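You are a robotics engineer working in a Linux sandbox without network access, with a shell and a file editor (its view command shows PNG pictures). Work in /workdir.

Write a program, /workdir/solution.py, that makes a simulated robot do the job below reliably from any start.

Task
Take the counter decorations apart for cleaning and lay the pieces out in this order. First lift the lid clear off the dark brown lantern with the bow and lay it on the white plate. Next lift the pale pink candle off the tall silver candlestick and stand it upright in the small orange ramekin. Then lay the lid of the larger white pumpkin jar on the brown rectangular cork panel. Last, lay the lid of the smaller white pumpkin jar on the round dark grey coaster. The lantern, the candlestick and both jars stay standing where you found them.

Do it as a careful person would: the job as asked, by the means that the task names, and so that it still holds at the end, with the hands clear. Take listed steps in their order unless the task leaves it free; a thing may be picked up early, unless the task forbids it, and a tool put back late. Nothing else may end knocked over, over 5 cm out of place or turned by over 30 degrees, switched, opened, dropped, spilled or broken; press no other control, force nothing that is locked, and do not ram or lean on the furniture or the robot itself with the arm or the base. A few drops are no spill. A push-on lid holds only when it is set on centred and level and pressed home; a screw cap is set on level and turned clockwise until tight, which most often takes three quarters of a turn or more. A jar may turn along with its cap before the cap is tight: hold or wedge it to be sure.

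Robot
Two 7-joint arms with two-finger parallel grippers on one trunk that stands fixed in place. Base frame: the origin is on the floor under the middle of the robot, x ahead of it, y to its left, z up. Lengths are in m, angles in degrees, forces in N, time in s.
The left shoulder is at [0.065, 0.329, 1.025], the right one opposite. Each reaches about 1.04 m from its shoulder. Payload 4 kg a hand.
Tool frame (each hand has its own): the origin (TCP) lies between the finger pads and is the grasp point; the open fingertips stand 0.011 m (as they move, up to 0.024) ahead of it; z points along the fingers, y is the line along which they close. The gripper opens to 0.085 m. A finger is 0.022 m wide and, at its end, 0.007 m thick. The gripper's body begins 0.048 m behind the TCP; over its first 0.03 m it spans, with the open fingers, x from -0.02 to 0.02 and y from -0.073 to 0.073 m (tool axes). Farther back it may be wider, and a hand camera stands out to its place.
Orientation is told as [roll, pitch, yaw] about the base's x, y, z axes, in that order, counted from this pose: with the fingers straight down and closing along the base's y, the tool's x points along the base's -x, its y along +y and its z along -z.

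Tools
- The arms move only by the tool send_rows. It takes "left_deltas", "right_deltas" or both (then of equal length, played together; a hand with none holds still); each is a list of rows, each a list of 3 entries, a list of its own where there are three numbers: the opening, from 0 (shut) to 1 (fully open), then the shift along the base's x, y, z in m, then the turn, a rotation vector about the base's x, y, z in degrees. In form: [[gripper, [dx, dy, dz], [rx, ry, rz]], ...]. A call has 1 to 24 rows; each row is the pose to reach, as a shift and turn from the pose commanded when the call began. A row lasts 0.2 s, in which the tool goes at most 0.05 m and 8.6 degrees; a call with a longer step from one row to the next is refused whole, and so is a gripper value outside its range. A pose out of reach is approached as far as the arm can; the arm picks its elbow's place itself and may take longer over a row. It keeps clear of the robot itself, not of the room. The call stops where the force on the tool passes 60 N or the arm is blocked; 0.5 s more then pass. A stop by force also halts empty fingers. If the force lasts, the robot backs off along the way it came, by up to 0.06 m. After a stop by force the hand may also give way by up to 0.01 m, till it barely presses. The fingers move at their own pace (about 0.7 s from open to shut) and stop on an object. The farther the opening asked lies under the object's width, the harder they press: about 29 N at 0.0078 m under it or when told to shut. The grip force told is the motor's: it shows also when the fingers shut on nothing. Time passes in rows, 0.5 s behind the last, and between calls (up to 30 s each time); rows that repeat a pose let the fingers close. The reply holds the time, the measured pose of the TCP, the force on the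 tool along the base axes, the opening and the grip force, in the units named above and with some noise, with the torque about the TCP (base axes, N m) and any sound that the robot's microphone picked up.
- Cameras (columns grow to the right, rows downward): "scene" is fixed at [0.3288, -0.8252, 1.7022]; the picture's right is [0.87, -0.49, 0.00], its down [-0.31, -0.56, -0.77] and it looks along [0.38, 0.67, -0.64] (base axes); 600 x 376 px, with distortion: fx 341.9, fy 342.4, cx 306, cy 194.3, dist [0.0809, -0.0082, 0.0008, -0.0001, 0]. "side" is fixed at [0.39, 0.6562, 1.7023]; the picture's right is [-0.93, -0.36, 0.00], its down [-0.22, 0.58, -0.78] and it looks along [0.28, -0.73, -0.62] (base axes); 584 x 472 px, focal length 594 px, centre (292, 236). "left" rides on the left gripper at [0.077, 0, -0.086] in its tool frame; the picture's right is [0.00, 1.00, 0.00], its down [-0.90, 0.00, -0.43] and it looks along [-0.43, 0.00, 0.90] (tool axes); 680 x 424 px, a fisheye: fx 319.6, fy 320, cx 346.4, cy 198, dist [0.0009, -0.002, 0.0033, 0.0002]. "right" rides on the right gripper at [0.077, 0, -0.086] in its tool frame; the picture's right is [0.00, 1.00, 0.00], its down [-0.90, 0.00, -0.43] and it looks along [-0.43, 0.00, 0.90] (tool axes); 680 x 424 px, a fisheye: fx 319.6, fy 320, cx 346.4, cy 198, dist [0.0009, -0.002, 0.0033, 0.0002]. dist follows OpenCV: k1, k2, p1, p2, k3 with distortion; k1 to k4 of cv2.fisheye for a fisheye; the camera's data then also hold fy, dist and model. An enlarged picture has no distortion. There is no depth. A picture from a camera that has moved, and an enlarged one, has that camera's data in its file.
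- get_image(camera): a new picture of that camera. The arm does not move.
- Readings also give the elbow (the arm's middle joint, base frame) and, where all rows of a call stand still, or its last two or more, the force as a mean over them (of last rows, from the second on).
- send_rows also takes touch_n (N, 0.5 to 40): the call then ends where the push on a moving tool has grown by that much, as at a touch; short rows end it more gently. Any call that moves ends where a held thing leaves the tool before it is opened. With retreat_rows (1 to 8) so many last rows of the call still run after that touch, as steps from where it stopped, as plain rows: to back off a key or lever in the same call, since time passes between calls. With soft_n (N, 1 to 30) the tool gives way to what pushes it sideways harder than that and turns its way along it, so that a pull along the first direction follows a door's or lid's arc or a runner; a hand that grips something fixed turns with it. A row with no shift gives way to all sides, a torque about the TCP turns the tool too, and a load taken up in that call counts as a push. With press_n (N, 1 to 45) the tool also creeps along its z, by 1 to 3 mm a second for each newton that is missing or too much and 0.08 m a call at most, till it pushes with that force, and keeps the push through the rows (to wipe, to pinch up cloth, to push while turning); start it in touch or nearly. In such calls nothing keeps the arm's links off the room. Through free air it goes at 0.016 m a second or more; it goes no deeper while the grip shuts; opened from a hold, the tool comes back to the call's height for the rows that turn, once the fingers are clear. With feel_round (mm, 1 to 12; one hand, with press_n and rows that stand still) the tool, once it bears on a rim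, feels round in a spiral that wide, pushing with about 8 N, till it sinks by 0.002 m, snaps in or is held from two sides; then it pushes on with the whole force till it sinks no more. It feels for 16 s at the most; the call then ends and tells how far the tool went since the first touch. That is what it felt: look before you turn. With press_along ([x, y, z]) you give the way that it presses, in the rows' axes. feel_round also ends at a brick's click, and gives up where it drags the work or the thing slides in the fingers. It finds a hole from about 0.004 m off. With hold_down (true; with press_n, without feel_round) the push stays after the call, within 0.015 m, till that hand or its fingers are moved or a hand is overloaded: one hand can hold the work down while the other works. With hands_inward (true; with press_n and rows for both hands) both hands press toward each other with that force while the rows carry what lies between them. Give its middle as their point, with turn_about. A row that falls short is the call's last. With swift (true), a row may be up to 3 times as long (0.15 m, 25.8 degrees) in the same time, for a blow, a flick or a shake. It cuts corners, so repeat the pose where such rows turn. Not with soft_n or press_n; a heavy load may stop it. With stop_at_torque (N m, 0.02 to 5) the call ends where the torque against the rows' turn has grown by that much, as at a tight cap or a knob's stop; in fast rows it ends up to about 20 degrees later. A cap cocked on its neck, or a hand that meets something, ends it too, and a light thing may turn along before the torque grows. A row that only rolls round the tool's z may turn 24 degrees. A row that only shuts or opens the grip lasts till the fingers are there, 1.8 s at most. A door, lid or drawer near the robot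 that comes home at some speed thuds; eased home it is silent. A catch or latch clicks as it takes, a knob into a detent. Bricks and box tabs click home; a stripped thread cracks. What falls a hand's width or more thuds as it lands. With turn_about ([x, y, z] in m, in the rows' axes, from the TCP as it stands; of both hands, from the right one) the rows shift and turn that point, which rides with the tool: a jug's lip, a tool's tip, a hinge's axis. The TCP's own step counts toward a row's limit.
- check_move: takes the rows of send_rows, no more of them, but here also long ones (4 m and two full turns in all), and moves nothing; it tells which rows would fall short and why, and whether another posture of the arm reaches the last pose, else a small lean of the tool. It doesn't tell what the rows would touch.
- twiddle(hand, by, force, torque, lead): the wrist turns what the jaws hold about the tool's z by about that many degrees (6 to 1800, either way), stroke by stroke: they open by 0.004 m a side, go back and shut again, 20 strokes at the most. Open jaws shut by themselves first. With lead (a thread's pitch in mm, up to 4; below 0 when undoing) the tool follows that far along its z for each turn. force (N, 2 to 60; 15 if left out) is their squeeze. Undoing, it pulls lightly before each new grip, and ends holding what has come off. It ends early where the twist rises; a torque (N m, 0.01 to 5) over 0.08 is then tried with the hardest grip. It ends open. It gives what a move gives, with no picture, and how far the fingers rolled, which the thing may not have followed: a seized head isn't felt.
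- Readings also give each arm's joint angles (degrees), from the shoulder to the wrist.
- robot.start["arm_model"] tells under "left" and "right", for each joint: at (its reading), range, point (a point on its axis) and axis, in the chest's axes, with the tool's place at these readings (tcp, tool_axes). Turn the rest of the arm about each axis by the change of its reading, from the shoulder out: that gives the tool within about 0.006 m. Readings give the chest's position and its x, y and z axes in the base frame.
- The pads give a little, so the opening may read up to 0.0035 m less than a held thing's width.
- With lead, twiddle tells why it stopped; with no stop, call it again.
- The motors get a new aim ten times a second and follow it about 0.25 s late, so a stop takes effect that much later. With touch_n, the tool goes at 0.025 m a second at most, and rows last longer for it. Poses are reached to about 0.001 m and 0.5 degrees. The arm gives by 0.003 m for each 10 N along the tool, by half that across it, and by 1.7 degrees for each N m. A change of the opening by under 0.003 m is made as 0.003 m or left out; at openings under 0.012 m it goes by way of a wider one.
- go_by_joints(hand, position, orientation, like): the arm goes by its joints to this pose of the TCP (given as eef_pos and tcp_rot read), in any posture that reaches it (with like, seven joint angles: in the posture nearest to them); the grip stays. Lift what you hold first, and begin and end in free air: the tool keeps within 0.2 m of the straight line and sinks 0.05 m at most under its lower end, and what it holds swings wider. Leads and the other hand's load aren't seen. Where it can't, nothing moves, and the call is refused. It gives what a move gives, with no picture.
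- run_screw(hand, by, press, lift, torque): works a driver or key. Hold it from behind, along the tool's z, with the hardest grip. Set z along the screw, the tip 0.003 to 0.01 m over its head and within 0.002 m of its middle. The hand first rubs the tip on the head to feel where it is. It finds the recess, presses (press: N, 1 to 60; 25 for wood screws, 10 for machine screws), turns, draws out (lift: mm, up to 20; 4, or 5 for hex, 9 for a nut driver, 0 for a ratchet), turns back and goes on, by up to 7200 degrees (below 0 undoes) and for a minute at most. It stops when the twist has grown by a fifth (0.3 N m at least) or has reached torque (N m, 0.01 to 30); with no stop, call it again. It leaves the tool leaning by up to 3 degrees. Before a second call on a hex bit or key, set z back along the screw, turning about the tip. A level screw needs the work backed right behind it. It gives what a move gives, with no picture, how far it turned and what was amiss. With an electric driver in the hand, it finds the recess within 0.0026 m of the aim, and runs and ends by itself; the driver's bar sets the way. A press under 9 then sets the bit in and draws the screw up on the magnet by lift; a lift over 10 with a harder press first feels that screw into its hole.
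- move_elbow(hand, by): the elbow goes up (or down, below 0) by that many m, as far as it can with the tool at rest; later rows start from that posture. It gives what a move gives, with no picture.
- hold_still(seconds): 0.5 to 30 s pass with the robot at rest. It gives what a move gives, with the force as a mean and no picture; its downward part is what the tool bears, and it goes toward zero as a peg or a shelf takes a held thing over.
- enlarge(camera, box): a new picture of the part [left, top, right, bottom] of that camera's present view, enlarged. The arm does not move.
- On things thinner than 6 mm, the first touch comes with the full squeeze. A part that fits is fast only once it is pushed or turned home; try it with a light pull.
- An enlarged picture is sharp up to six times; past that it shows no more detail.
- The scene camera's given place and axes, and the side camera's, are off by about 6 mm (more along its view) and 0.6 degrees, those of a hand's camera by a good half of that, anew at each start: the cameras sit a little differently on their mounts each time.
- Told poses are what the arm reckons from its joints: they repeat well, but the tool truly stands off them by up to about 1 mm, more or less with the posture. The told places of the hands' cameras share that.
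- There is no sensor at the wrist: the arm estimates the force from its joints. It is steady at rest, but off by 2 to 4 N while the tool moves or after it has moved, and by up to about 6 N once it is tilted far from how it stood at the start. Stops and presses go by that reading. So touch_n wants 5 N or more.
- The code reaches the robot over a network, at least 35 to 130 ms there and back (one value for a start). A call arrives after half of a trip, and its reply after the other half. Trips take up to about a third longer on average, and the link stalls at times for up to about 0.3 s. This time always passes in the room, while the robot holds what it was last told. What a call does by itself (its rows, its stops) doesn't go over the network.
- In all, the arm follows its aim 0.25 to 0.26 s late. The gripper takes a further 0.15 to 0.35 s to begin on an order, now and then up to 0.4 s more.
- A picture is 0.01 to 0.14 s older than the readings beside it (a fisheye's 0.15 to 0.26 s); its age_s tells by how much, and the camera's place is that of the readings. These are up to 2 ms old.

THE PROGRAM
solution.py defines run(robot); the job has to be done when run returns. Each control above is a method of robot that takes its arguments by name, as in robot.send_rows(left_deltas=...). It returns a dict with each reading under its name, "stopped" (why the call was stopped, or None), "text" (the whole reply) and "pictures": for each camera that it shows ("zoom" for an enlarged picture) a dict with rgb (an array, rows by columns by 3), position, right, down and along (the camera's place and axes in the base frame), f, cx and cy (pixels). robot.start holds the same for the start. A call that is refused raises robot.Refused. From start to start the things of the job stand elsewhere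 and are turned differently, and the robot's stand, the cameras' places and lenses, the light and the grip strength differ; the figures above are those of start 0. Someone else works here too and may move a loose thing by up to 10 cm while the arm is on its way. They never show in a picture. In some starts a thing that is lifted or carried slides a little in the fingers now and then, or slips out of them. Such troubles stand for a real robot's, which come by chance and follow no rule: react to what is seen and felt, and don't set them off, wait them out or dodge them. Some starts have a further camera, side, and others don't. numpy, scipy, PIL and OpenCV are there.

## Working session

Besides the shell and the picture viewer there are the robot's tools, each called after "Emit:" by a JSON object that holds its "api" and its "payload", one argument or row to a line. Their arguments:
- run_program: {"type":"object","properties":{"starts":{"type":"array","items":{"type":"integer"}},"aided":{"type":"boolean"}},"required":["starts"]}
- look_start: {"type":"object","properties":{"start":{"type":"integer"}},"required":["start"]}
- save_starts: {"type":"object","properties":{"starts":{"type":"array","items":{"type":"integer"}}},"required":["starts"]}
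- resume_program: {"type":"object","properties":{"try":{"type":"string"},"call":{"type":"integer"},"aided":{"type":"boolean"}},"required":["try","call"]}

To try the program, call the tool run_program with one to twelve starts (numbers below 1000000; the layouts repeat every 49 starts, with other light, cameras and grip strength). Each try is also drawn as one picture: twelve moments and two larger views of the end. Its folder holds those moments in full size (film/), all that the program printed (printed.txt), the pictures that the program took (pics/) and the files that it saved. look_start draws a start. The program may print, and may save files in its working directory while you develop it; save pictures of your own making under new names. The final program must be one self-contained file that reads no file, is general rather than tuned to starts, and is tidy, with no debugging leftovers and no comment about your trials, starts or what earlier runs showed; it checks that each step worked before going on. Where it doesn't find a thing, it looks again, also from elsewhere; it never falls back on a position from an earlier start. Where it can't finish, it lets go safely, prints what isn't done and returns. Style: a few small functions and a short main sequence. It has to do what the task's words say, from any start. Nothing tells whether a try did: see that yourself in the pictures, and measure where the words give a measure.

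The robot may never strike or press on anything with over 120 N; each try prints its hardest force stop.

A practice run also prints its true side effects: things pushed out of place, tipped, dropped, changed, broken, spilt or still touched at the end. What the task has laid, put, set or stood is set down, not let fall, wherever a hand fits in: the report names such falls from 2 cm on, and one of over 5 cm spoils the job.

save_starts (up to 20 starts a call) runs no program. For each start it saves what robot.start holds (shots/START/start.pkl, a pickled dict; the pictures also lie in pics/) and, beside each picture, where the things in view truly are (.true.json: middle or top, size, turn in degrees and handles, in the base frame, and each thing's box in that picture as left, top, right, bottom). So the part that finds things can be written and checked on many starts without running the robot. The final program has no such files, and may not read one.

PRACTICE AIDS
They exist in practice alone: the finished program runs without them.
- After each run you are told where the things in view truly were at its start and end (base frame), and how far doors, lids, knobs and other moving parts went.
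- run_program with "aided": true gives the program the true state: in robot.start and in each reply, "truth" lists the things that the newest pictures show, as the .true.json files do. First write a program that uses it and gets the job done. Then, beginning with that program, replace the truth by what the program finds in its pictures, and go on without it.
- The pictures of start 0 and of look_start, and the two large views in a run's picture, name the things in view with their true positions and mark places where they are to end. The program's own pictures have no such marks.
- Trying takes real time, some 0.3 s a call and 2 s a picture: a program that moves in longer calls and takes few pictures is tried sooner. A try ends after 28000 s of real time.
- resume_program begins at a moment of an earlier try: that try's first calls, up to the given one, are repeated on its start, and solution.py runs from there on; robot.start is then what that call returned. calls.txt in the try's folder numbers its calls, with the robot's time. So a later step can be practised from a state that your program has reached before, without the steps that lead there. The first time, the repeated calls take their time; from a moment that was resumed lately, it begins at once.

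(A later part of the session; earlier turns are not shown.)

View /workdir/dev/m1.png

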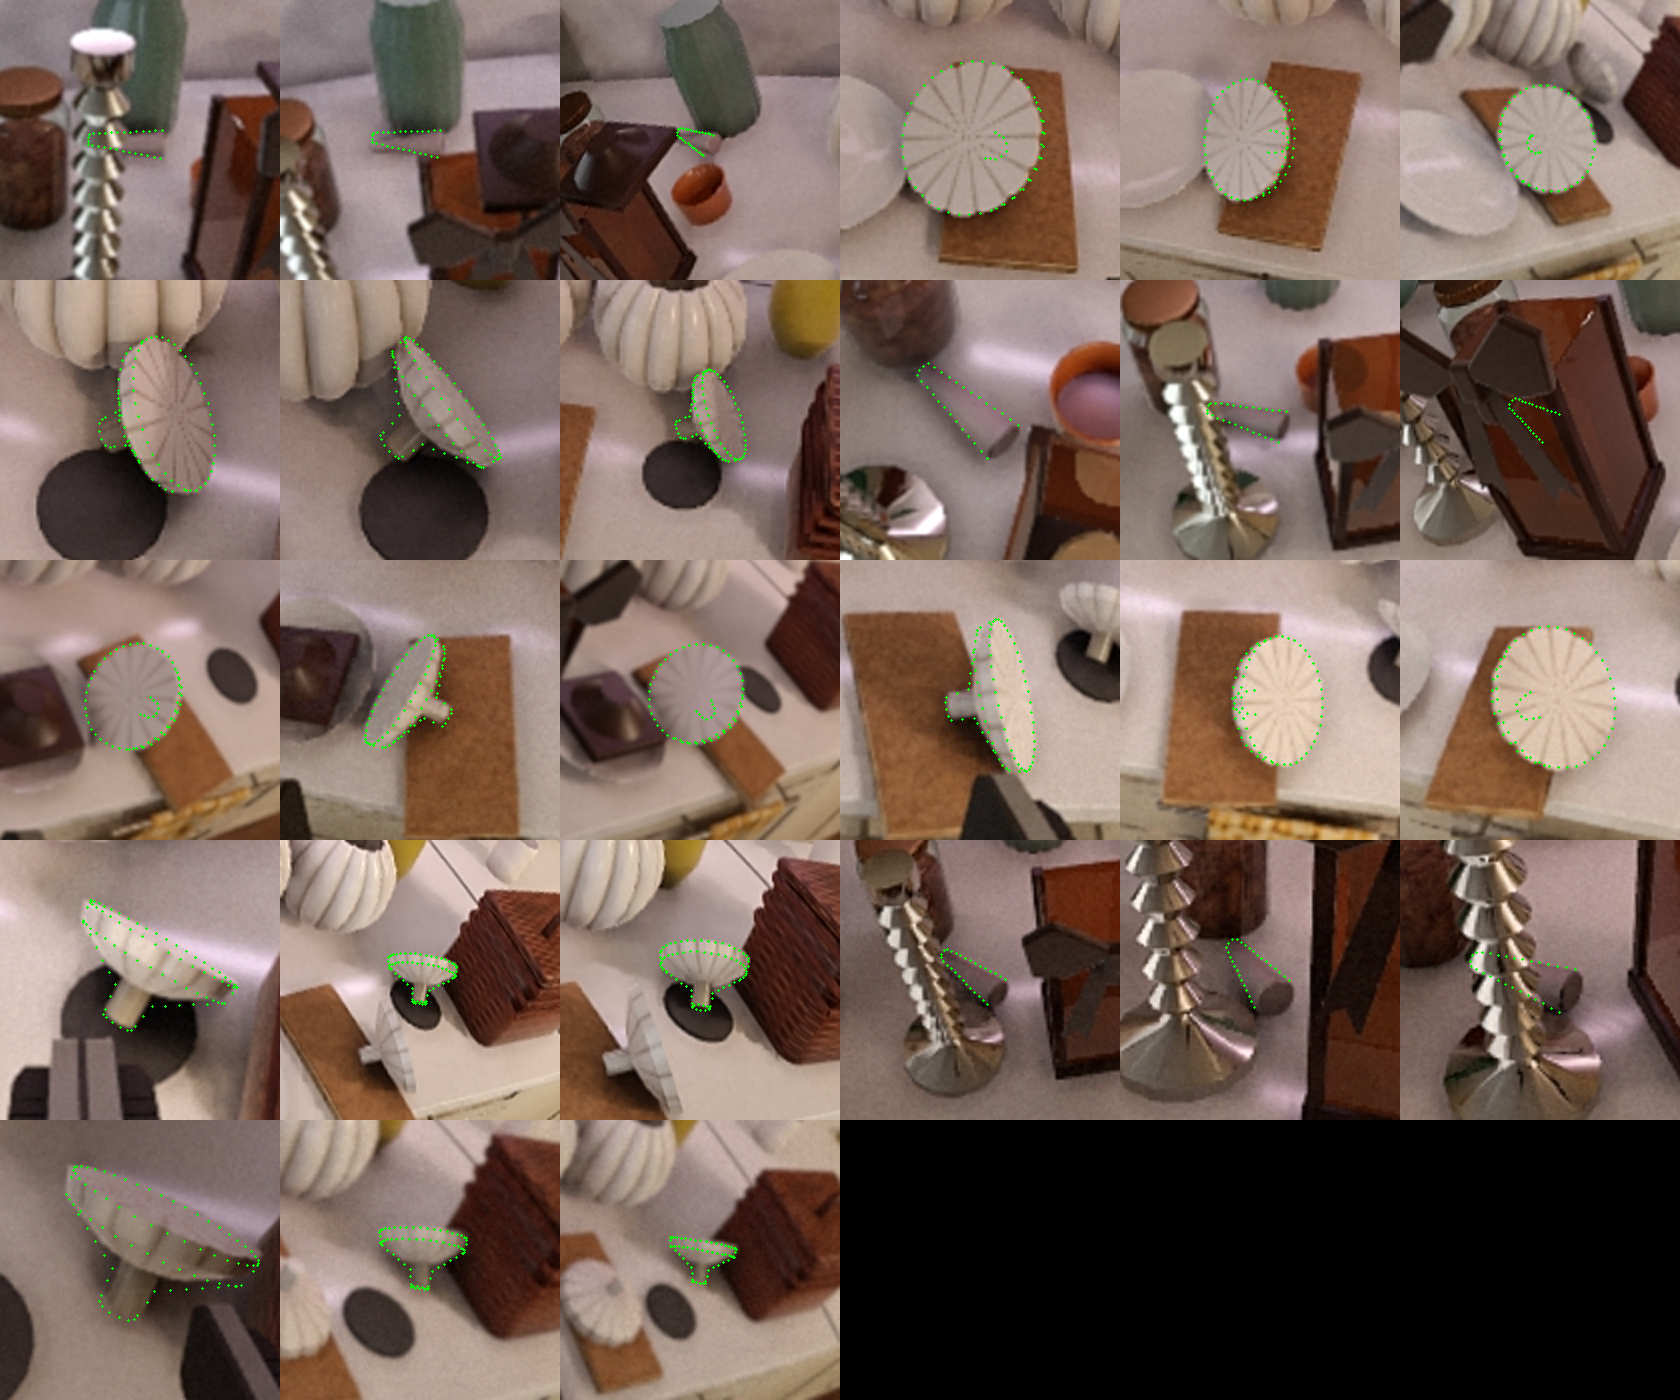

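```bash
cd /workdir/dev && cat mk.sh && wc -l r_*.py && cat r_head.py r_see.py
```

```text
#!/bin/bash
cd /workdir/dev
python3 - "$@" <<'P'
import sys
s='\n\n'.join(open(f).read().rstrip('\n')+'\n' for f in ('r_head.py','r_see.py','r_move.py','r_job.py'))
open('clean.py','w').write(s)
open('/workdir/solution.py','w').write(s+''.join(open(f).read() for f in sys.argv[1:]))
P
   75 r_aid.py
  148 r_head.py
  307 r_job.py
  169 r_move.py
  159 r_see.py
  858 total
"""Take the counter decorations apart and lay the pieces out for cleaning.

The hand cameras survey the counter. For each piece one hand then grips and carries it,
while the other hand's camera watches the place it is to go to. After any trouble the
hands withdraw, survey the counter afresh and go on from what they see.

Lengths are in m, angles in degrees, both in the base frame. A thing's place is
(x, y, z, heading) of the middle of its foot. A hand's pose is (x, y, z, heading, tilt):
the fingers lean from straight down by tilt toward heading, with the camera on top.
"""
from collections import namedtuple

import cv2
import numpy as np
from scipy.optimize import least_squares
from scipy.spatial.distance import cdist
from scipy.spatial.transform import Rotation

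UP = np.array([0.0, 0.0, 1.0])
RANDOM = np.random.default_rng(0)

# A shape is a rectangle with the half sides core, swollen by a profile of (radius, height).
# colour: log brightness, red less green and green less blue, against the white counter.
# least: the fit from which it counts as seen. seat: the height at which a piece rests on it.
# rims: the profile's corners that show as edges. ribs: how many grooves run up its side.
Shape = namedtuple("Shape", "core profile colour least seat rims ribs", defaults=(None, 0, None, (), 0))
ROUND, WHITE = (0, 0), (0.03, 0.01, 0.01)
COUNTER, COUNTER_DEPTH, COUNTER_THICKNESS = 0.915, 0.61, 0.04
CABINET_UNDERSIDE, CABINET_DEPTH = 1.366, 0.335
THINGS = {
    "cork panel": Shape((0.119, 0.059), [(0, 0), (0, 0.013)], (-0.57, 0.29, 0.34), 0.45, 0.015),
    "plate": Shape(ROUND, [(0.06, 0), (0.1, 0.02)], WHITE, 0.45, 0.012, (1,)),
    "coaster": Shape(ROUND, [(0.046, 0), (0.048, 0.005)], (-0.87, 0.04, -0.02), 0.55, 0.007, (0, 1)),
    "large jar": Shape(ROUND, [(0.065, 0), (0.099, 0.04), (0.112, 0.09), (0.106, 0.125), (0.094, 0.159), (0.067, 0.185)],
                       WHITE, 0.42, 0.185, (), 14),
    "small jar": Shape(ROUND, [(0.059, 0), (0.085, 0.035), (0.095, 0.078), (0.094, 0.112), (0.078, 0.141), (0.06, 0.165)],
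                       WHITE, 0.42, 0.165, (), 14),
    "basket": Shape((0.082, 0.123), [(0, 0), (0, 0.184)], (-1.0, 0.44, 0.2), 0.28),
    "lantern": Shape((0.058, 0.058), [(0, 0), (0, 0.217)], (-1.1, 0.32, 0.13), 0.22, 0.217),
    "green vase": Shape(ROUND, [(0.048, 0), (0.059, 0.03), (0.059, 0.18), (0.048, 0.21), (0.046, 0.225)],
                        (-0.63, -0.12, 0.09), 0.25, None, (0, 4)),
    "yellow vase": Shape(ROUND, [(0.038, 0), (0.055, 0.06), (0.055, 0.15), (0.034, 0.2), (0.035, 0.223)],
                         (-0.5, 0.12, 0.72), 0.25, None, (0, 4)),
    "storage jar": Shape(ROUND, [(0.045, 0), (0.048, 0.14), (0.043, 0.168)], (-0.95, 0.28, 0.15), 0.28, None, (0, 2)),
    "candlestick": Shape(ROUND, [(0.062, 0), (0.061, 0.004), (0.015, 0.035)], (-0.55, 0.04, 0.13), 0.42, 0.3, (0,)),
    "ramekin": Shape(ROUND, [(0.038, 0), (0.042, 0.046)], (-0.85, 0.52, 0.28), 0.19, 0.004, (0, 1)),
    "lantern lid": Shape((0.059, 0.059), [(0, 0), (0, 0.014)], (-1.2, 0.25, 0.05), 0.18),
    "candle": Shape(ROUND, [(0.019, 0), (0.013, 0.05), (0.0075, 0.1)], (-0.13, 0.06, 0.05), 0.28, None, (2,)),
    "large lid": Shape(ROUND, [(0.066, 0), (0.063, 0.014), (0.013, 0.039)], WHITE, 0.19, None, (0, 1), 14),
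    "small lid": Shape(ROUND, [(0.056, 0), (0.054, 0.013), (0.014, 0.04)], WHITE, 0.19, None, (0, 1), 14),
}
# What stands out from a thing, and how far along the thing's heading; only for keeping clear.
STEM = Shape(ROUND, [(0.012, 0.03), (0.012, 0.06)])
FITTINGS = {
    "lantern": (Shape((0.008, 0.075), [(0, 0.1), (0, 0.285)]), -0.068),
    "lantern lid": (Shape(ROUND, [(0.05, 0.012), (0.02, 0.045)]), 0),
    "candlestick": (Shape(ROUND, [(0.021, 0), (0.021, 0.3)]), 0),
    "basket": (Shape((0.03, 0.07), [(0, 0.18), (0, 0.235)]), 0),
    "large lid": (STEM, 0),
    "small lid": (STEM, 0),
}


class Trouble(Exception):
    """Something did not go as it should."""


# ---------------------------------------------------------------- geometry

def ahead(heading):
    angle = np.radians(heading)
    return np.stack([np.cos(angle), np.sin(angle), 0 * angle], -1)


def place_axes(place):
    """Rows: forward, left and up of one place or of many."""
    forward, lean = ahead(place[..., 3]), np.radians(place[..., 4:5])
    up = forward * np.sin(lean) + UP * np.cos(lean)
    return np.stack([forward * np.cos(lean) - UP * np.sin(lean), np.cross(UP, forward), up], -2)


def tool_axes(pose):
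    """Columns: the tool's x, y and z at one pose or at many."""
    forward, tilt = ahead(pose[..., 3]), np.radians(pose[..., 4:5])
    x, z = forward * np.cos(tilt) + UP * np.sin(tilt), forward * np.sin(tilt) - UP * np.cos(tilt)
    return np.stack([x, np.cross(z, x), z], -1)


def shifted(pose, shift):
    return np.concatenate([pose[..., :3] + shift, pose[..., 3:]], -1)


def apart(one, other):
    return np.linalg.norm(one[:2] - other[:2])


def grid(middle, reach, spacing):
    """Places on the counter round a point."""
    x, y = np.meshgrid(*(np.linspace(-r, r, 2 * int(r / spacing) + 3) for r in np.broadcast_to(reach, 2)))
    return np.c_[x.ravel(), y.ravel(), np.zeros((x.size, 3))] + (*middle[:2], COUNTER, 0, 0)


def polyline(corners, steps=4):
    """Evenly spaced points along straight legs; corners is (..., corner, coordinate)."""
    count = corners.shape[-2]
    at = np.linspace(0, count - 1, (count - 1) * steps + 1)
    return np.maximum(1 - np.abs(at[:, None] - np.arange(count)), 0) @ corners


def arc(start, goal, bends, count):
    """Poses along cubic curves from start to goal whose two inner control points are bent aside."""
    t = np.linspace(0, 1, count + 1)[:, None]
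    return start + t * (goal - start) + np.hstack([3 * t * (1 - t) ** 2, 3 * t * t * (1 - t)]) @ bends


def outside(*excesses):
    """Signed distance from a block, given how far points lie beyond each of its faces."""
    excesses = np.stack(np.broadcast_arrays(*excesses))
    return np.linalg.norm(np.maximum(excesses, 0), axis=0) + np.minimum(excesses.max(0), 0)


def core_distance(points, shape, place):
    return outside(*(np.abs((points - place[:3]) @ place_axes(place)[:2].T) - shape.core).T)


def solid_distance(points, shape, place):
    """Distance of points from a thing, taken as a stack of slabs."""
    (r, z), height = np.array(shape.profile).T, points[:, 2:] - place[2]
    return outside(core_distance(points, shape, place)[:, None] - np.maximum(r[1:], r[:-1]),
                   np.maximum(z[:-1] - height, height - z[1:])).min(1)


def narrow(cost, samples, spread, low=-np.inf, high=np.inf, count=160, rounds=5):
    """The cheapest point of a random search that closes in on the best of the samples."""
    for k in range(rounds):
        best = samples[np.argsort(cost(samples))[:count // 16]]
        near = RANDOM.normal(best[RANDOM.integers(len(best), size=count)], np.multiply(spread, 0.6 ** k))
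        samples = np.vstack([best, np.clip(near, low, high)])
    return best[0]


def minimise(cost, low, high, count=160, rounds=5):
    """The same within a box, whose middle is among the first samples."""
    low, high = np.array(low, float), np.array(high, float)
    samples = np.vstack([(low + high) / 2, RANDOM.uniform(low, high, (2 * count, len(low)))])
    return narrow(cost, samples, 0.14 * (high - low), low, high, count, rounds)


# ---------------------------------------------------------------- seeing
# Things are found by laying their outlines over the pictures at many places.

CAMERA_IN_HAND = np.array([0.077, 0.0, -0.086])
PAD, PAD_OFFSET = Shape((0.0118, 0.00275), [(0, -0.0265), (0, 0.011)]), 0.0462


def box_outline(shape, places, eye):
    """Points on a box's edges at many places, their tangents, and which of them the eye can see."""
    (_, low), (_, high) = shape.profile
    half, middle, edges = np.r_[shape.core, (high - low) / 2], (low + high) / 2 * UP, []
    for along, one, two in (np.roll(np.eye(3), k, 0) for k in range(3)):
        count = int(np.clip(16 * (half @ along) / half.max(), 1, 10))
        edges += [(middle + half * (a + b + t * along), along, a, b) for a in (one, -one) for b in (two, -two)
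                  for t in (2 * np.arange(count) + 1) / count - 1]
    points, tangents, *faces = (np.array(part) @ place_axes(places) for part in zip(*edges))
    points += places[:, None, :3]
    return points, tangents, np.any([((eye - points) * face).sum(-1) > 0 for face in faces], 0)


def round_outline(shape, places, eye):
    """The same for a turned shape: its two sides, its ribs and its rims."""
    (r, z), axes = np.array(shape.profile).T, place_axes(places)
    x, y, above = (axes @ (eye - places[:, :3])[..., None]).transpose(1, 0, 2)
    bearing, slopes = np.degrees(np.arctan2(y, x)), np.diff(r) / np.diff(z)
    horizon = np.degrees(np.arccos(np.clip((r[1:] + slopes * (above - z[1:])) / np.hypot(x, y), -1, 1)))
    length, spacing = np.r_[0, np.cumsum(np.hypot(np.diff(r), np.diff(z)))], max(z[-1], 2 * r.max()) / 12
    stations = np.arange(min(spacing, length[-1]) / 2, length[-1], spacing)
    band, parts = np.searchsorted(length, stations) - 1, []
    radius, height = (np.interp(stations, length, column)[:, None] for column in (r, z))
    lines = [(ahead(bearing + side * horizon[:, band]), horizon[:, band] % 180 > 0) for side in (-1, 1)]
    for rib in np.linspace(0, 360, shape.ribs, endpoint=False):
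        facing = np.abs((rib - bearing + 180) % 360 - 180) < horizon[:, band] - 6
        lines.append((0.93 * ahead(rib + 0 * facing), facing))
    for out, shown in lines:
        parts.append((out * radius + height * UP, out * slopes[band, None] + UP, shown))
    for k in shape.rims:
        angle = np.linspace(-180, 180, int(2 * np.pi * r[k] / spacing) + 4, endpoint=False)
        end_faces_eye = (above > z[k]) * (k == len(z) - 1) + (above < z[k]) * (k == 0)
        limit = np.maximum(horizon[:, max(k - 1, 0):k + 1].max(1, keepdims=True), 180 * end_faces_eye)
        out = ahead(bearing + angle)
        parts.append((out * r[k] + z[k] * UP, np.cross(UP, out), np.abs(angle) <= limit))
    points, tangents, shown = (np.concatenate(part, 1) for part in zip(*parts))
    return points @ axes + places[:, None, :3], tangents @ axes, shown


class View:
    """A hand camera's picture, prepared for matching: its edges' directions and its colours."""

    def __init__(self, picture, tcp, frame, mount):
        self.picture, self.tcp, self.frame = picture, tcp, frame
        self.remount(*mount)
        tone = np.log(cv2.GaussianBlur(picture["rgb"].astype(np.float32), (0, 0), 0.9) + 20)
        gy, gx = np.gradient(tone, axis=(0, 1))
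        tensor = np.dstack([(gx * gx + gy * gy).sum(2), (gy * gy - gx * gx).sum(2), -2 * (gx * gy).sum(2)])
        tensor = cv2.GaussianBlur(tensor, (0, 0), 0.8)
        self.sharp = tensor[..., 1:] / (0.5 * tensor + cv2.GaussianBlur(tensor, (0, 0), 4) + 1e-4)[..., :1]
        self.soft = 1.5 * cv2.GaussianBlur(self.sharp, (0, 0), 2)
        counter = self.sample(tone, self.project(grid((0.8, self.eye[1]), (0.3, 0.5), 0.02)[None, :, :3]))[0]
        light = counter.mean(1)
        white = np.median(counter[light >= np.median(light[light > 0])], axis=0)
        self.colour = ((tone - white) @ [[1 / 3, 1, 0], [1 / 3, -1, 1], [1 / 3, 0, -1]]).astype(np.float32)

    def remount(self, shift, turn):
        """Correct the camera's told place by a shift and by a turn about the TCP, in the tool's axes."""
        turn = Rotation.from_rotvec(self.frame @ turn).as_matrix()
        self.shift, self.eye = shift, self.tcp + turn @ (self.picture["position"] - self.tcp + self.frame @ shift)
        self.axes = np.array([self.picture[axis] for axis in ("right", "down", "along")]) @ turn.T

    def project(self, points):
        x, y, z = np.moveaxis((points - self.eye) @ self.axes.T, -1, 0)
        r, lens = np.hypot(x, y) + 1e-9, self.picture
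        angle = np.arctan2(r, z)
        gain = angle * np.polyval([*lens["dist"][::-1], 1], angle * angle) / r
        return np.stack([lens["cx"] + lens["f"] * gain * x, lens["cy"] + lens["fy"] * gain * y], -1)

    @staticmethod
    def sample(image, pixels, beyond=0):
        return cv2.remap(image, pixels.astype(np.float32), None, cv2.INTER_LINEAR, borderValue=(beyond,) * 3)

    def edge_fit(self, points, tangents, soft):
        """How well the picture's edges run along the tangents: 0 by chance, about 1 at best."""
        pixels = self.project(points)
        u, v = np.moveaxis(self.project(points + 0.002 * tangents) - pixels, -1, 0)
        a, b = np.moveaxis(self.sample(self.soft if soft else self.sharp, pixels), -1, 0)
        return (a * (u * u - v * v) + b * 2 * u * v) / (u * u + v * v + 1e-9)

    def colour_fit(self, points, colour):
        off = (self.sample(self.colour, self.project(points), beyond=9) - colour) / (0.4, 0.13, 0.13)
        return np.exp(-0.5 * (off ** 2).sum(-1))

    def fit(self, shape, places, soft=False, bonus=0):
        """For each place, how much of a shape's outline shows, with the shape's colour inside it."""
        points, tangents, shown = (box_outline if any(shape.core) else round_outline)(shape, places, self.eye)
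        inside = 0.7 * points + 0.3 * points.mean(1, keepdims=True)
        fits = (self.edge_fit(points, tangents, soft) + bonus) * (0.2 + 0.8 * self.colour_fit(inside, shape.colour))
        return (fits * shown).sum(1) / (shown.sum(1) + 1e-9)


def fit(views, shape, places, soft=False, bonus=0):
    """The mean fit in the better of the views, since the thing may be hidden in some."""
    fits = np.sort([view.fit(shape, places, soft, bonus) for view in views], 0)
    return fits[len(views) // 2 if len(views) > 2 else 0:].mean(0)


def locate(views, shape, places, spacing):
    """The place at or near one of the given ones where a shape fits best, and its fit."""
    period = 360 / shape.ribs if shape.ribs else 0 if not any(shape.core) else 180 / (1 + (shape.core[0] == shape.core[1]))
    period = 360 if places[0, 4] else period
    if period:
        places = places[np.argsort(-fit(views, shape, places, True, bonus=0.5))[:300]]
        places = np.vstack([places + (0, 0, 0, heading, 0) for heading in np.arange(-period / 2, period / 2, 7)])
    spread = np.array([spacing, spacing, 0, 7 * bool(period), 0])
    rough = narrow(lambda at: -fit(views, shape, at, True), places, spread / 2, rounds=3)
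    place = minimise(lambda at: -sum(view.fit(shape, at) for view in views), rough - 1.5 * spread, rough + 1.5 * spread)
    return place, fit(views, shape, place[None])[0]


def counter_middle(views):
    """The place of the counter's middle, from the line under its front edge."""
    def cost(places):
        forward, left, _ = place_axes(places[:, None]).transpose(2, 0, 1, 3)
        edge = places[:, None, :3] - COUNTER_DEPTH / 2 * forward - COUNTER_THICKNESS * UP
        return -sum(view.edge_fit(edge + np.linspace(-0.7, 0.7, 40)[:, None] * left, left, True).mean(1) for view in views)
    return minimise(cost, (0.6, 0, COUNTER, -15, 0), (1.1, 0, COUNTER, 15, 0), count=800)


def camera_shift(views):
    """How far a camera sits off its told place, as seen from the pads of the open fingers."""
    def cost(shifts, soft):
        total = 0
        for y in (-PAD_OFFSET, PAD_OFFSET):
            points, tangents, shown = box_outline(PAD, np.c_[(0, y, 0) - shifts, 0 * shifts[:, :2]], CAMERA_IN_HAND)
            for view in views:
                total -= (view.edge_fit(view.tcp + points @ view.frame.T, tangents @ view.frame.T, soft) * shown).mean(1)
        return total
    rough = minimise(lambda shifts: cost(shifts, True), [-0.01] * 3, [0.01] * 3, count=800)
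    return minimise(lambda shifts: cost(shifts, False), rough - 0.002, rough + 0.002)


def camera_turns(cameras, landmarks):
    """The small turns of the cameras that make all their views agree on where the landmarks lie."""
    sightings = []
    for k, (shape, place) in enumerate(landmarks):
        for view in sum(cameras, []):
            seen, quality = locate([view], shape, grid(place, 0.012, 0.006), 0.004)
            if quality > shape.least:
                sightings.append((view, k, view.project(seen[:3])))

    def errors(guess):
        turns, spots = guess[:6].reshape(2, 3), guess[6:].reshape(-1, 2)
        for views, turn in zip(cameras, turns):
            for view in views:
                view.remount(view.shift, turn)
        return np.concatenate([40 * guess[:6]] + [view.project(np.r_[spots[k], COUNTER]) - at for view, k, at in sightings])
    guess = np.concatenate([np.zeros(6)] + [place[:2] for _, place in landmarks])
    return least_squares(errors, guess, loss="soft_l1", f_scale=0.5).x[:6].reshape(2, 3)
```

```bash
cd /workdir/dev && cat r_move.py r_job.py
```

```text
# ---------------------------------------------------------------- moving
# Moves are tried out on a model of the arm and of the counter before they are sent.

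FINGERS_DOWN = np.diag([-1.0, 1.0, -1.0])
FULL_OPENING = 0.085
ELBOW_UP = [45, -35, 15, 105, 35, 55, -35]
HAND_BALLS = [(0, 0, z, 0.039) for z in np.arange(-0.09, -0.25, -0.03)] + [
    (0, 0, -0.275, 0.048), (0, 0, -0.309, 0.052), (-0.04, 0, -0.103, 0.022),
    (0.075, 0, -0.095, 0.021), (0.052, -0.027, -0.148, 0.023), (0.052, 0.027, -0.148, 0.023)]


def room_distance(points, counter, places):
    """Distance of points from the robot's mast, the furniture and the things on the counter."""
    x, y, z = points.T
    from_wall = COUNTER_DEPTH / 2 - (points - counter[:3]) @ ahead(counter[3])
    from_mast = np.hypot(x + 0.05, y)
    known = [place[1] for place in places.values()]
    unexplored = np.minimum(max(known) - y, y - min(known)) + 0.1
    gap = np.min([outside(from_mast - 0.035, z - 1.6), outside(from_mast - 0.12, np.abs(z - 1.55) - 0.05),
                  outside(from_wall - COUNTER_DEPTH, z - COUNTER), from_wall - 0.02,
                  outside(from_wall - COUNTER_DEPTH, unexplored, z - COUNTER - 0.12),
                  outside(from_wall - CABINET_DEPTH, CABINET_UNDERSIDE - z)], 0)
    solids = [(THINGS[name], place) for name, place in places.items()]
    solids += [(shape, shifted(places[name], offset * ahead(places[name][3])))
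               for name, (shape, offset) in FITTINGS.items() if name in places]
    for shape, place in solids:
        radius, top = np.max(shape.profile, 0) + (np.hypot(*shape.core) + 0.12, place[2] + 0.12)
        near = (z < top) & ((x - place[0]) ** 2 + (y - place[1]) ** 2 < radius ** 2)
        gap[near] = np.minimum(gap[near], solid_distance(points[near], shape, place))
    return gap


class Arm:
    """One arm: its readings, its camera, a model of its links, and its moves."""

    def __init__(self, cell, side):
        self.cell, self.side = cell, side
        self.opening, self.mount, self.hold = FULL_OPENING, np.zeros((2, 3)), None
        start = cell.robot.start
        model, chest = start["arm_model"][side], np.array(start["chest axes"])
        self.zero, self.limits = np.radians(model["at"]), np.radians(model["range"])
        self.points = np.array(model["point"] + [model["tcp"]]) @ chest + start["chest position"]
        self.axes = np.array(model["axis"]) @ chest
        self.tool = (np.array(model["tool_axes"]) @ chest).T

    def read(self, what):
        return np.array(self.cell.readings[f"{self.side}_{what}"])

    @property
    def frame(self):
        return Rotation.from_euler("xyz", self.read("tcp_rot"), degrees=True).as_matrix() @ FINGERS_DOWN

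    @property
    def pose(self):
        _, y, z = self.frame.T
        heading = np.degrees(np.arctan2(y[0], -y[1]))
        return np.r_[self.read("eef_pos"), heading, np.degrees(np.arctan2(z @ ahead(heading), -z[2]))]

    def look(self):
        """A picture, once the hand has been still for longer than the picture's age."""
        self.cell.call("hold_still", seconds=0.5)
        picture = self.cell.call("get_image", camera=self.side)["pictures"][self.side]
        return View(picture, self.read("eef_pos"), self.frame, self.mount)

    def chain(self, joints):
        """Joint points (with the TCP last), joint axes and tool axes for many postures."""
        turn, points, axes = np.eye(3)[None], [np.tile(self.points[0], (len(joints), 1))], []
        for j, axis in enumerate(self.axes):
            turn = turn @ Rotation.from_rotvec(np.outer(joints[:, j] - self.zero[j], axis)).as_matrix()
            axes.append(turn @ axis)
            points.append(points[-1] + turn @ (self.points[j + 1] - self.points[j]))
        return np.stack(points, 1), np.stack(axes, 1), turn @ self.tool

    def track(self, joints, poses, steps):
        """Follow poses by the least motion of the joints, as the controller does."""
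        wanted = tool_axes(poses)
        for k in range(steps + 1):
            points, axes, tool = self.chain(joints)
            turn = Rotation.from_matrix(wanted @ tool.transpose(0, 2, 1)).as_rotvec()
            error = np.hstack([poses[:, :3] - points[:, 7], 0.3 * turn])
            if k == steps:
                return joints, points, np.linalg.norm(error, axis=1)
            lever = np.concatenate([np.cross(axes, points[:, 7:] - points[:, :7]), 0.3 * axes], 2)
            step = (lever @ np.linalg.solve(lever.transpose(0, 2, 1) @ lever + 2e-4 * np.eye(6), error[..., None]))[..., 0]
            joints = np.clip(joints + step / np.maximum(1, np.abs(step).max(1, keepdims=True) / 0.4), *self.limits.T)

    def balls(self, poses, points):
        """Centres and radii of balls that cover the links, the hand and its load."""
        half = self.opening / 2
        fingers = [(0, side * y, z, r) for side in (-1, 1) for y, z, r in (
            (half + 0.005, 0.012, 0.012), (half + 0.006, -0.008, 0.012), (half + 0.012, -0.032, 0.021),
            (half / 2 + 0.031, -0.058, 0.02), (0.046, -0.08, 0.02))]
        hand = np.vstack(HAND_BALLS + fingers + (list(self.hold.balls) if self.hold else []))
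        links = polyline(points[:, [1, 3, 5]], 6)[:, 3:-1]
        centres = poses[:, None, :3] + hand[:, :3] @ tool_axes(poses).transpose(0, 2, 1)
        return np.hstack([links, centres]), np.r_[np.full(links.shape[1], 0.05), hand[:, 3]]

    def risk(self, paths, skip=None):
        """For each path a cost for nearness and strain, and its least clearance (below 0 if out of reach)."""
        joints, cost, least = np.tile(np.radians(self.read("joint angles")), (len(paths), 1)), 0, 1
        for poses in arc(self.pose, paths[:, :1], np.zeros((2, 5)), 6).transpose(1, 0, 2)[1:]:
            joints = self.track(joints, poses, 2)[0]
        for poses in paths.transpose(1, 0, 2):
            joints, points, miss = self.track(joints, poses, 3)
            centres, radii = self.balls(poses, points)
            gaps = self.cell.distance(centres, self, skip) - radii
            slack = np.minimum(joints - self.limits[:, 0], self.limits[:, 1] - joints)
            cost = cost + np.exp(-np.maximum(gaps, -0.03) / 0.008).sum(1) + np.exp(-slack / 0.08).sum(1) + miss * 1000
            least = np.minimum(least, np.where(miss < 0.004, gaps.min(1), -miss))
        return cost, least

    def choose(self, legs, ranges, price, skip=None):
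        """The parameters within ranges for which legs gives the safest and cheapest move."""
        for _ in range(2):
            best = minimise(lambda params: self.risk(polyline(legs(params)), skip)[0] + price(params), *zip(*ranges))[None]
            if self.risk(polyline(legs(best)), skip)[1][0] > 0:
                return best
        raise Trouble(f"there is no room for the {self.side} hand")

    def travel(self, goal):
        """Go to a pose along a curve that keeps clear of everything known."""
        start = self.pose
        count = int(np.max(np.abs(goal - start) / (0.02, 0.02, 0.02, 5, 5))) + 6
        most = np.tile([0.25, 0.25, 0.25, 40, 8 if self.hold else 30], 2)
        allowed = min(0, self.risk(start[None, None])[1][0] - 0.002)

        def cost(bends):
            return self.risk(arc(start, goal, bends.reshape(-1, 2, 5), count))[0] + 0.3 * ((bends / most) ** 2).sum(1)
        for effort in (64, 128, 256):
            bends = np.zeros(10) if cost(np.zeros((1, 10)))[0] < 0.3 else minimise(cost, -most, most, effort, rounds=7)
            path = arc(start, goal, bends.reshape(2, 5), count)
            if self.risk(path[None])[1][0] > allowed:
                return self.follow(path, 0.03)
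            most = 1.3 * most
        raise Trouble(f"there is no clear way for the {self.side} arm")

    def follow(self, path, stride, **options):
        """Send a path as rows of that length; tell whether it ended at an asked-for touch."""
        steps = np.diff(path, axis=0)
        work = np.maximum(np.linalg.norm(steps[:, :3], axis=1) / stride, np.hypot(*steps[:, 3:].T) / 7)
        work = np.r_[0, np.cumsum(work + 1e-6)]
        at = np.linspace(0, work[-1], int(work[-1]) + 2)[1:]
        path = np.stack([np.interp(at, work, column) for column in path.T], 1)
        for poses in np.array_split(path, (len(path) + 23) // 24):
            turns = Rotation.from_matrix(tool_axes(poses) @ self.frame.T).as_rotvec(degrees=True)
            stopped = self.send(poses[:, :3] - self.read("eef_pos"), turns, **options)
            if stopped and "touch_n" in options:
                return True
            if stopped or np.linalg.norm(self.read("eef_pos") - poses[-1, :3]) > 0.008:
                raise Trouble(f"the {self.side} arm fell short: {stopped or 'out of reach'}")
        return False

    def send(self, shifts, turns, **options):
        rows = [[self.opening / FULL_OPENING, list(map(float, s)), list(map(float, t))] for s, t in zip(shifts, turns)]
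        return self.cell.call("send_rows", **{self.side + "_deltas": rows}, **options)["stopped"]

    def go(self, goal, stride=0.02, **options):
        return self.follow(np.array([self.pose, goal]), stride, **options)

    def set_opening(self, opening):
        self.opening = opening
        self.send([(0, 0, 0)], [(0, 0, 0)])

    def take_posture(self, pose):
        """Go by the joints to a pose in free air, with the elbow up and outward."""
        angles = Rotation.from_matrix(tool_axes(pose) @ FINGERS_DOWN).as_euler("xyz", degrees=True)
        self.cell.call("go_by_joints", hand=self.side, position=pose[:3].tolist(), orientation=angles.tolist(), like=ELBOW_UP)


# ---------------------------------------------------------------- knowing where things are

MIRROR = {"left": np.array([1, 1, 1, 1, 1]), "right": np.array([1, -1, 1, -1, 1])}
REST = np.array([0.3, 0.33, 1.3, 0, 60])
SURVEY = np.array([[0.33, 0.32, 1.45, -10, 54], [0.3, 0.52, 1.3, -12, 62], [0.32, 0.08, 1.28, -6, 64]])
WHOLE_COUNTER, MOVED_BY = (0.35, 0.85), 0.11
LANDMARKS = ("cork panel", "plate", "coaster")
PIECES = ("lantern lid", "candle", "large lid", "small lid")


class Cell:
    """The robot with its newest readings, and where things were last seen."""

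    def __init__(self, robot):
        self.robot, self.readings = robot, dict(robot.start)
        self.counter, self.places, self.let_go = None, {}, {}
        self.arms = {side: Arm(self, side) for side in MIRROR}

    def call(self, control, **arguments):
        try:
            reply = getattr(self.robot, control)(**arguments)
        except self.robot.Refused as refusal:
            raise Trouble(f"{control} was refused: {refusal}") from None
        self.readings.update(reply)
        return reply

    def other(self, arm):
        return self.arms["left" if arm.side == "right" else "right"]

    def distance(self, points, arm, skip=None):
        """Distance of points from all that an arm could hit, its fellow included."""
        flat, other = points.reshape(-1, 3), self.other(arm)
        joints = other.chain(np.radians(other.read("joint angles"))[None])[0]
        fellow = cdist(flat, polyline(joints[0, [1, 3, 5, 7]], 5)).min(1) - 0.09
        places = {name: place for name, place in self.places.items() if name != skip}
        return np.minimum(room_distance(flat, self.counter, places), fellow).reshape(points.shape[:-1])

    def room_for(self, name, places):
        """Those places where a thing could stand; a piece is raised on to the seat that is there."""
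        free = np.abs((places - self.counter)[:, :3] @ ahead(self.counter[3])) < COUNTER_DEPTH / 2
        for other, place in self.places.items():
            shape = THINGS[other]
            over = core_distance(places[:, :3], shape, place) <= np.max(shape.profile, 0)[0]
            if name in PIECES and shape.seat:
                places[over, 2] = COUNTER + shape.seat
            elif other != name and (name in PIECES or other not in PIECES):
                free &= ~over
        return places[free]

    def find(self, name, views, around, reach):
        """Look for a thing round a point; note its place and say so if the views show it."""
        spacing = 0.016 * min(np.linalg.norm(view.eye - around[:3]) for view in views)
        places = self.room_for(name, grid(around, reach, spacing))
        place, quality = locate(views, THINGS[name], places, spacing) if len(places) else (None, 0)
        if quality > THINGS[name].least:
            self.places[name] = place
        return quality > THINGS[name].least

    def confirm(self, name, view):
        """Say whether a close view shows a thing where it is thought to be, and refine its place."""
        shape, before, spread = THINGS[name], self.places[name], np.array([0.012, 0.012, 0, 12, 0])
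        self.places[name] = minimise(lambda at: ((at - before)[:, :2] ** 2).sum(1) / 0.03 ** 2 - view.fit(shape, at),
                                     before - spread, before + spread, count=320)
        return view.fit(shape, self.places[name][None])[0] > shape.least


def calibrate(cell, cameras):
    """Learn how the cameras sit on their mounts, and where the counter is."""
    views = sum(cameras, [])
    for arm, own in zip(cell.arms.values(), cameras):
        arm.mount[0] = camera_shift(own)
        for view in own:
            view.remount(*arm.mount)
    cell.counter = counter_middle(views)
    seen = [name for name in LANDMARKS if cell.find(name, views, cell.counter, WHOLE_COUNTER)]
    turns = camera_turns(cameras, [(THINGS[name], cell.places[name]) for name in seen])
    for arm, own, turn in zip(cell.arms.values(), cameras, turns):
        arm.mount[1] = turn
        for view in own:
            view.remount(*arm.mount)
    cell.counter = counter_middle(views)


def survey(cell):
    """Look over the whole counter from six sides and find what stands on it; return the views."""
    cameras = []
    for arm in cell.arms.values():
        arm.set_opening(FULL_OPENING)
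        cameras.append([])
        for pose in SURVEY * MIRROR[arm.side]:
            arm.go(pose, 0.045)
            cameras[-1].append(arm.look())
        arm.go(REST * MIRROR[arm.side], 0.045)
    if cell.counter is None:
        calibrate(cell, cameras)
    views = sum(cameras, [])
    for name in THINGS:
        if name not in PIECES and not (name in cell.places and cell.find(name, views, cell.places[name], MOVED_BY)):
            cell.find(name, views, cell.counter, WHOLE_COUNTER)
    return views


def look_at(arm, point, headings, elevation):
    """A picture of a point from nearby, along a clear line of sight of about that elevation."""
    def legs(params):
        heading, rise, distance = params.T
        pose = np.c_[np.tile(point, (len(params), 1)), heading, 104 - rise]
        sight = tool_axes(np.c_[pose[:, :4], 90 - rise])[..., 2]
        return shifted(pose, -distance[:, None] * sight - tool_axes(pose) @ CAMERA_IN_HAND)[:, None]

    def price(params):
        pose = legs(params)[:, 0]
        camera = pose[:, :3] + tool_axes(pose) @ CAMERA_IN_HAND
        gaps = arm.cell.distance(point + np.linspace(0.2, 0.9, 12)[:, None] * (camera[:, None] - point), arm)
        return np.exp(-np.maximum(gaps, 0) / 0.02).sum(1) + params[:, 2] + ((params[:, 1] - elevation) / 30) ** 2
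    arm.travel(legs(arm.choose(legs, [headings, (35, 75), (0.28, 0.5)], price))[0, 0])
    return arm.look()


def rest(arm):
    pose = REST * MIRROR[arm.side]
    if arm.cell.counter is not None:
        arm.travel(pose)
    arm.take_posture(pose)


def seek(cell, name, *hints):
    """Look for a thing from close by and from two sides: at the hints first, then all along the counter."""
    row = cell.counter[:3] + np.outer((0, -0.25, 0.25, -0.5), ahead(cell.counter[3] + 90))
    for point in [np.r_[hint[:2], COUNTER + 0.03] for hint in (*hints, *row)]:
        arm = cell.arms["left" if point[1] > 0 else "right"]
        views = [look_at(arm, point, headings, 55) for headings in ((-70, -15), (15, 70))]
        rest(arm)
        if cell.find(name, views, point, 0.2):
            return
    raise Trouble(f"the {name} is not to be seen")


# ---------------------------------------------------------------- the job

# tilts: of the hand in the grip. corner: where the pads' lowest corner grips, beyond the piece's
# axis and above its foot. width: of a full grip. lean, play: how far the piece may be set down
# aslant and off centre, to make room for the hand.
Step = namedtuple("Step", "piece home target side tilts corner width lean play")
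STEPS = [
    Step("lantern lid", "lantern", "plate", "left", (24, 34), (0, 0.036), 0.043, 1, 0.002),
    Step("candle", "candlestick", "ramekin", "right", (76, 90), (0.0225, 0.051), 0.025, 10, 0.008),
    Step("large lid", "large jar", "cork panel", "right", (55, 70), (0.011, 0.039), 0.022, 1, 0.01),
    Step("small lid", "small jar", "coaster", "right", (50, 70), (0.011, 0.039), 0.022, 1, 0.002),
]
# A piece in the hand: where it stood, the poses by which it was taken, the first width of the
# grip, and in the tool's axes its foot and the balls that cover its rim.
Hold = namedtuple("Hold", "piece place entry grip lifted width foot balls")
PAD_CORNER = (-0.011, 0, 0.023)
ATTEMPTS = 6


def take_stock(cell, steps):
    """Find all that the steps need; the first step's piece may have been dropped."""
    views = survey(cell)
    cell.places.pop(steps[0].piece, None)
    for step in steps:
        for name in step.home, step.target:
            if name not in cell.places:
                seek(cell, name)
        if not cell.find(step.piece, views, cell.places[step.home], 0.025) and step.piece not in cell.places:
            seek(cell, step.piece, cell.let_go.get(step.piece, cell.places[step.home]))


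def take_hold(arm, piece, way):
    """Shut the fingers; from now on the piece is a part of the hand."""
    arm.set_opening(0)
    shape, place, out = THINGS[piece], arm.cell.places.pop(piece), ahead(np.arange(0, 360, 22.5))
    rim = shape.profile[0][0] * out + np.clip(1.5 * shape.core[0] * out, -shape.core[0], shape.core[0])
    foot = place[:3] - arm.read("eef_pos")
    centres = np.vstack([(0, 0, 0), rim @ place_axes(place)]) + foot + 0.012 * UP
    balls = np.c_[centres @ arm.frame, np.full(len(centres), 0.004)]
    arm.hold = Hold(piece, place, *way, float(arm.read("width")), foot @ arm.frame, balls)


def check_grip(arm, width, tolerance):
    if abs(arm.read("width") - width) > tolerance:
        raise Trouble(f"the {arm.hold.piece} does not sit well in the fingers")


def lower(arm, down):
    """Go down until the piece rests on something; return by how much that came before the pose."""
    if not arm.go(shifted(down, -0.012 * UP), 0.0015, touch_n=5):
        raise Trouble(f"the {arm.hold.piece} found nothing to rest on")
    return arm.pose[2] - down[2]


def release(arm, *way):
    arm.set_opening(min(arm.hold.width + 0.018, FULL_OPENING))
    arm.cell.let_go[arm.hold.piece], arm.hold = arm.pose, None
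    arm.follow(np.array([arm.pose, *way]), 0.015)


def pick(cell, step, arm):
    """Grip a piece and lift it clear."""
    def legs(params):
        pose = np.c_[np.tile(cell.places[step.piece][:3], (len(params), 1)), params]
        grip = shifted(pose, step.corner[0] * ahead(pose[:, 3]) + step.corner[1] * UP - tool_axes(pose) @ PAD_CORNER)
        back = 0.07 * UP if step.tilts[1] < 45 else 0.02 * UP - 0.09 * tool_axes(grip)[..., 2]
        off_bow = 0.02 * ahead(cell.counter[3]) * (step.home == "lantern")
        return np.stack([shifted(grip, back), grip, shifted(grip, 0.05 * UP + off_bow)], 1)
    arm.set_opening(min(step.width + 0.035, 0.06))
    params = arm.choose(legs, [(-70, 70), step.tilts], lambda params: (params[:, 0] / 60) ** 2, step.piece)
    arm.travel(legs(params)[0, 0])
    if not cell.confirm(step.piece, arm.look()):
        raise Trouble(f"the {step.piece} is not where it was")
    entry, grip, lifted = way = legs(params)[0]
    arm.follow(np.array([arm.pose, entry, grip]), 0.012)
    take_hold(arm, step.piece, way)
    check_grip(arm, step.width, 0.005)
    arm.go(lifted, 0.005)
    check_grip(arm, arm.hold.width, 0.0015)


def watch(cell, name, watcher):
    """Bring the idle hand to where its camera shows a target."""
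    point = shifted(cell.places[name], (THINGS[name].seat + 0.03) * UP)[:3]
    for headings in (-100, 100), (-45, 0), (0, 45):
        if cell.find(name, [look_at(watcher, point, headings, 35)], point, MOVED_BY):
            return
    raise Trouble(f"the {name} is not where it was")


def put(cell, step, arm):
    """Carry the piece to its target and set it down; break off and say so if the target has moved."""
    target, planned, hold, watcher = THINGS[step.target], cell.places[step.target], arm.hold, cell.other(arm)

    def legs(params):
        heading, lean, dx, dy, slope = params.T
        pose = np.c_[cell.places[step.target][:3] + np.c_[dx, dy, 0 * dx + target.seat], heading, hold.grip[4] + lean]
        down = shifted(pose, -tool_axes(pose) @ hold.foot)
        hover = shifted(down, (target.profile[-1][1] + 0.02) * UP)
        return np.stack([shifted(hover, -0.13 * tool_axes(np.c_[pose[:, :4], slope])[..., 2]), hover, down], 1)
    most = np.array([90, step.lean, step.play, step.play, 80])
    params = arm.choose(legs, np.c_[most * (-1, -1, -1, -1, 0), most], lambda params: ((params / most) ** 2).sum(1), step.target)
    arm.travel(legs(params)[0, 0])
    watch(cell, step.target, watcher)
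    entry, hover, down = legs(params)[0]
    if apart(planned, cell.places[step.target]) < 0.012:
        check_grip(arm, hold.width, 0.005)
        arm.go(hover)
        cell.find(step.target, [watcher.look()], planned, MOVED_BY)
    if apart(planned, cell.places[step.target]) >= 0.012:
        arm.go(entry)
        rest(watcher)
        return False
    if lower(arm, down) > 0.03:
        raise Trouble(f"the {step.piece} met something above the {step.target}")
    check_grip(arm, hold.width, 0.008)
    release(arm, hover, entry)
    return True


def carry_out(cell, step):
    arm = cell.arms[step.side]
    pick(cell, step, arm)
    if not any(put(cell, step, arm) for _ in range(3)):
        raise Trouble(f"the {step.target} does not stay in its place")
    views, target = [hand.look() for hand in cell.arms.values()], cell.places[step.target]
    if not cell.find(step.piece, views, target, 0.04) or apart(cell.places[step.piece], target) > 0.025:
        raise Trouble(f"the {step.piece} is not seen on the {step.target}")


def withdraw(cell):
    """Put back what a hand still holds, and bring both hands to rest."""
    for arm in sorted(cell.arms.values(), key=lambda arm: (bool(arm.hold), arm.pose[0])):
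        hold = arm.hold
        if hold:
            cell.call("hold_still", seconds=1)
            if arm.read("width") > 0.008:
                if apart(arm.pose, hold.grip) > 0.005:
                    arm.travel(hold.lifted)
                lower(arm, hold.grip)
                release(arm, hold.entry)
            cell.places[hold.piece], cell.let_go[hold.piece], arm.hold = hold.place, arm.pose, None
        rest(arm)


def work(cell, steps):
    withdraw(cell)
    take_stock(cell, steps)
    while steps:
        carry_out(cell, steps[0])
        steps.pop(0)
        withdraw(cell)


def attempt(action, *arguments):
    try:
        action(*arguments)
    except Trouble as trouble:
        print(f"Trouble: {trouble}.")


def run(robot):
    cell, steps = Cell(robot), list(STEPS)
    for _ in range(ATTEMPTS):
        if steps:
            attempt(work, cell, steps)
    attempt(withdraw, cell)
    for step in steps:
        print(f"Not done: the {step.piece} has not been laid out on the {step.target}.")
```

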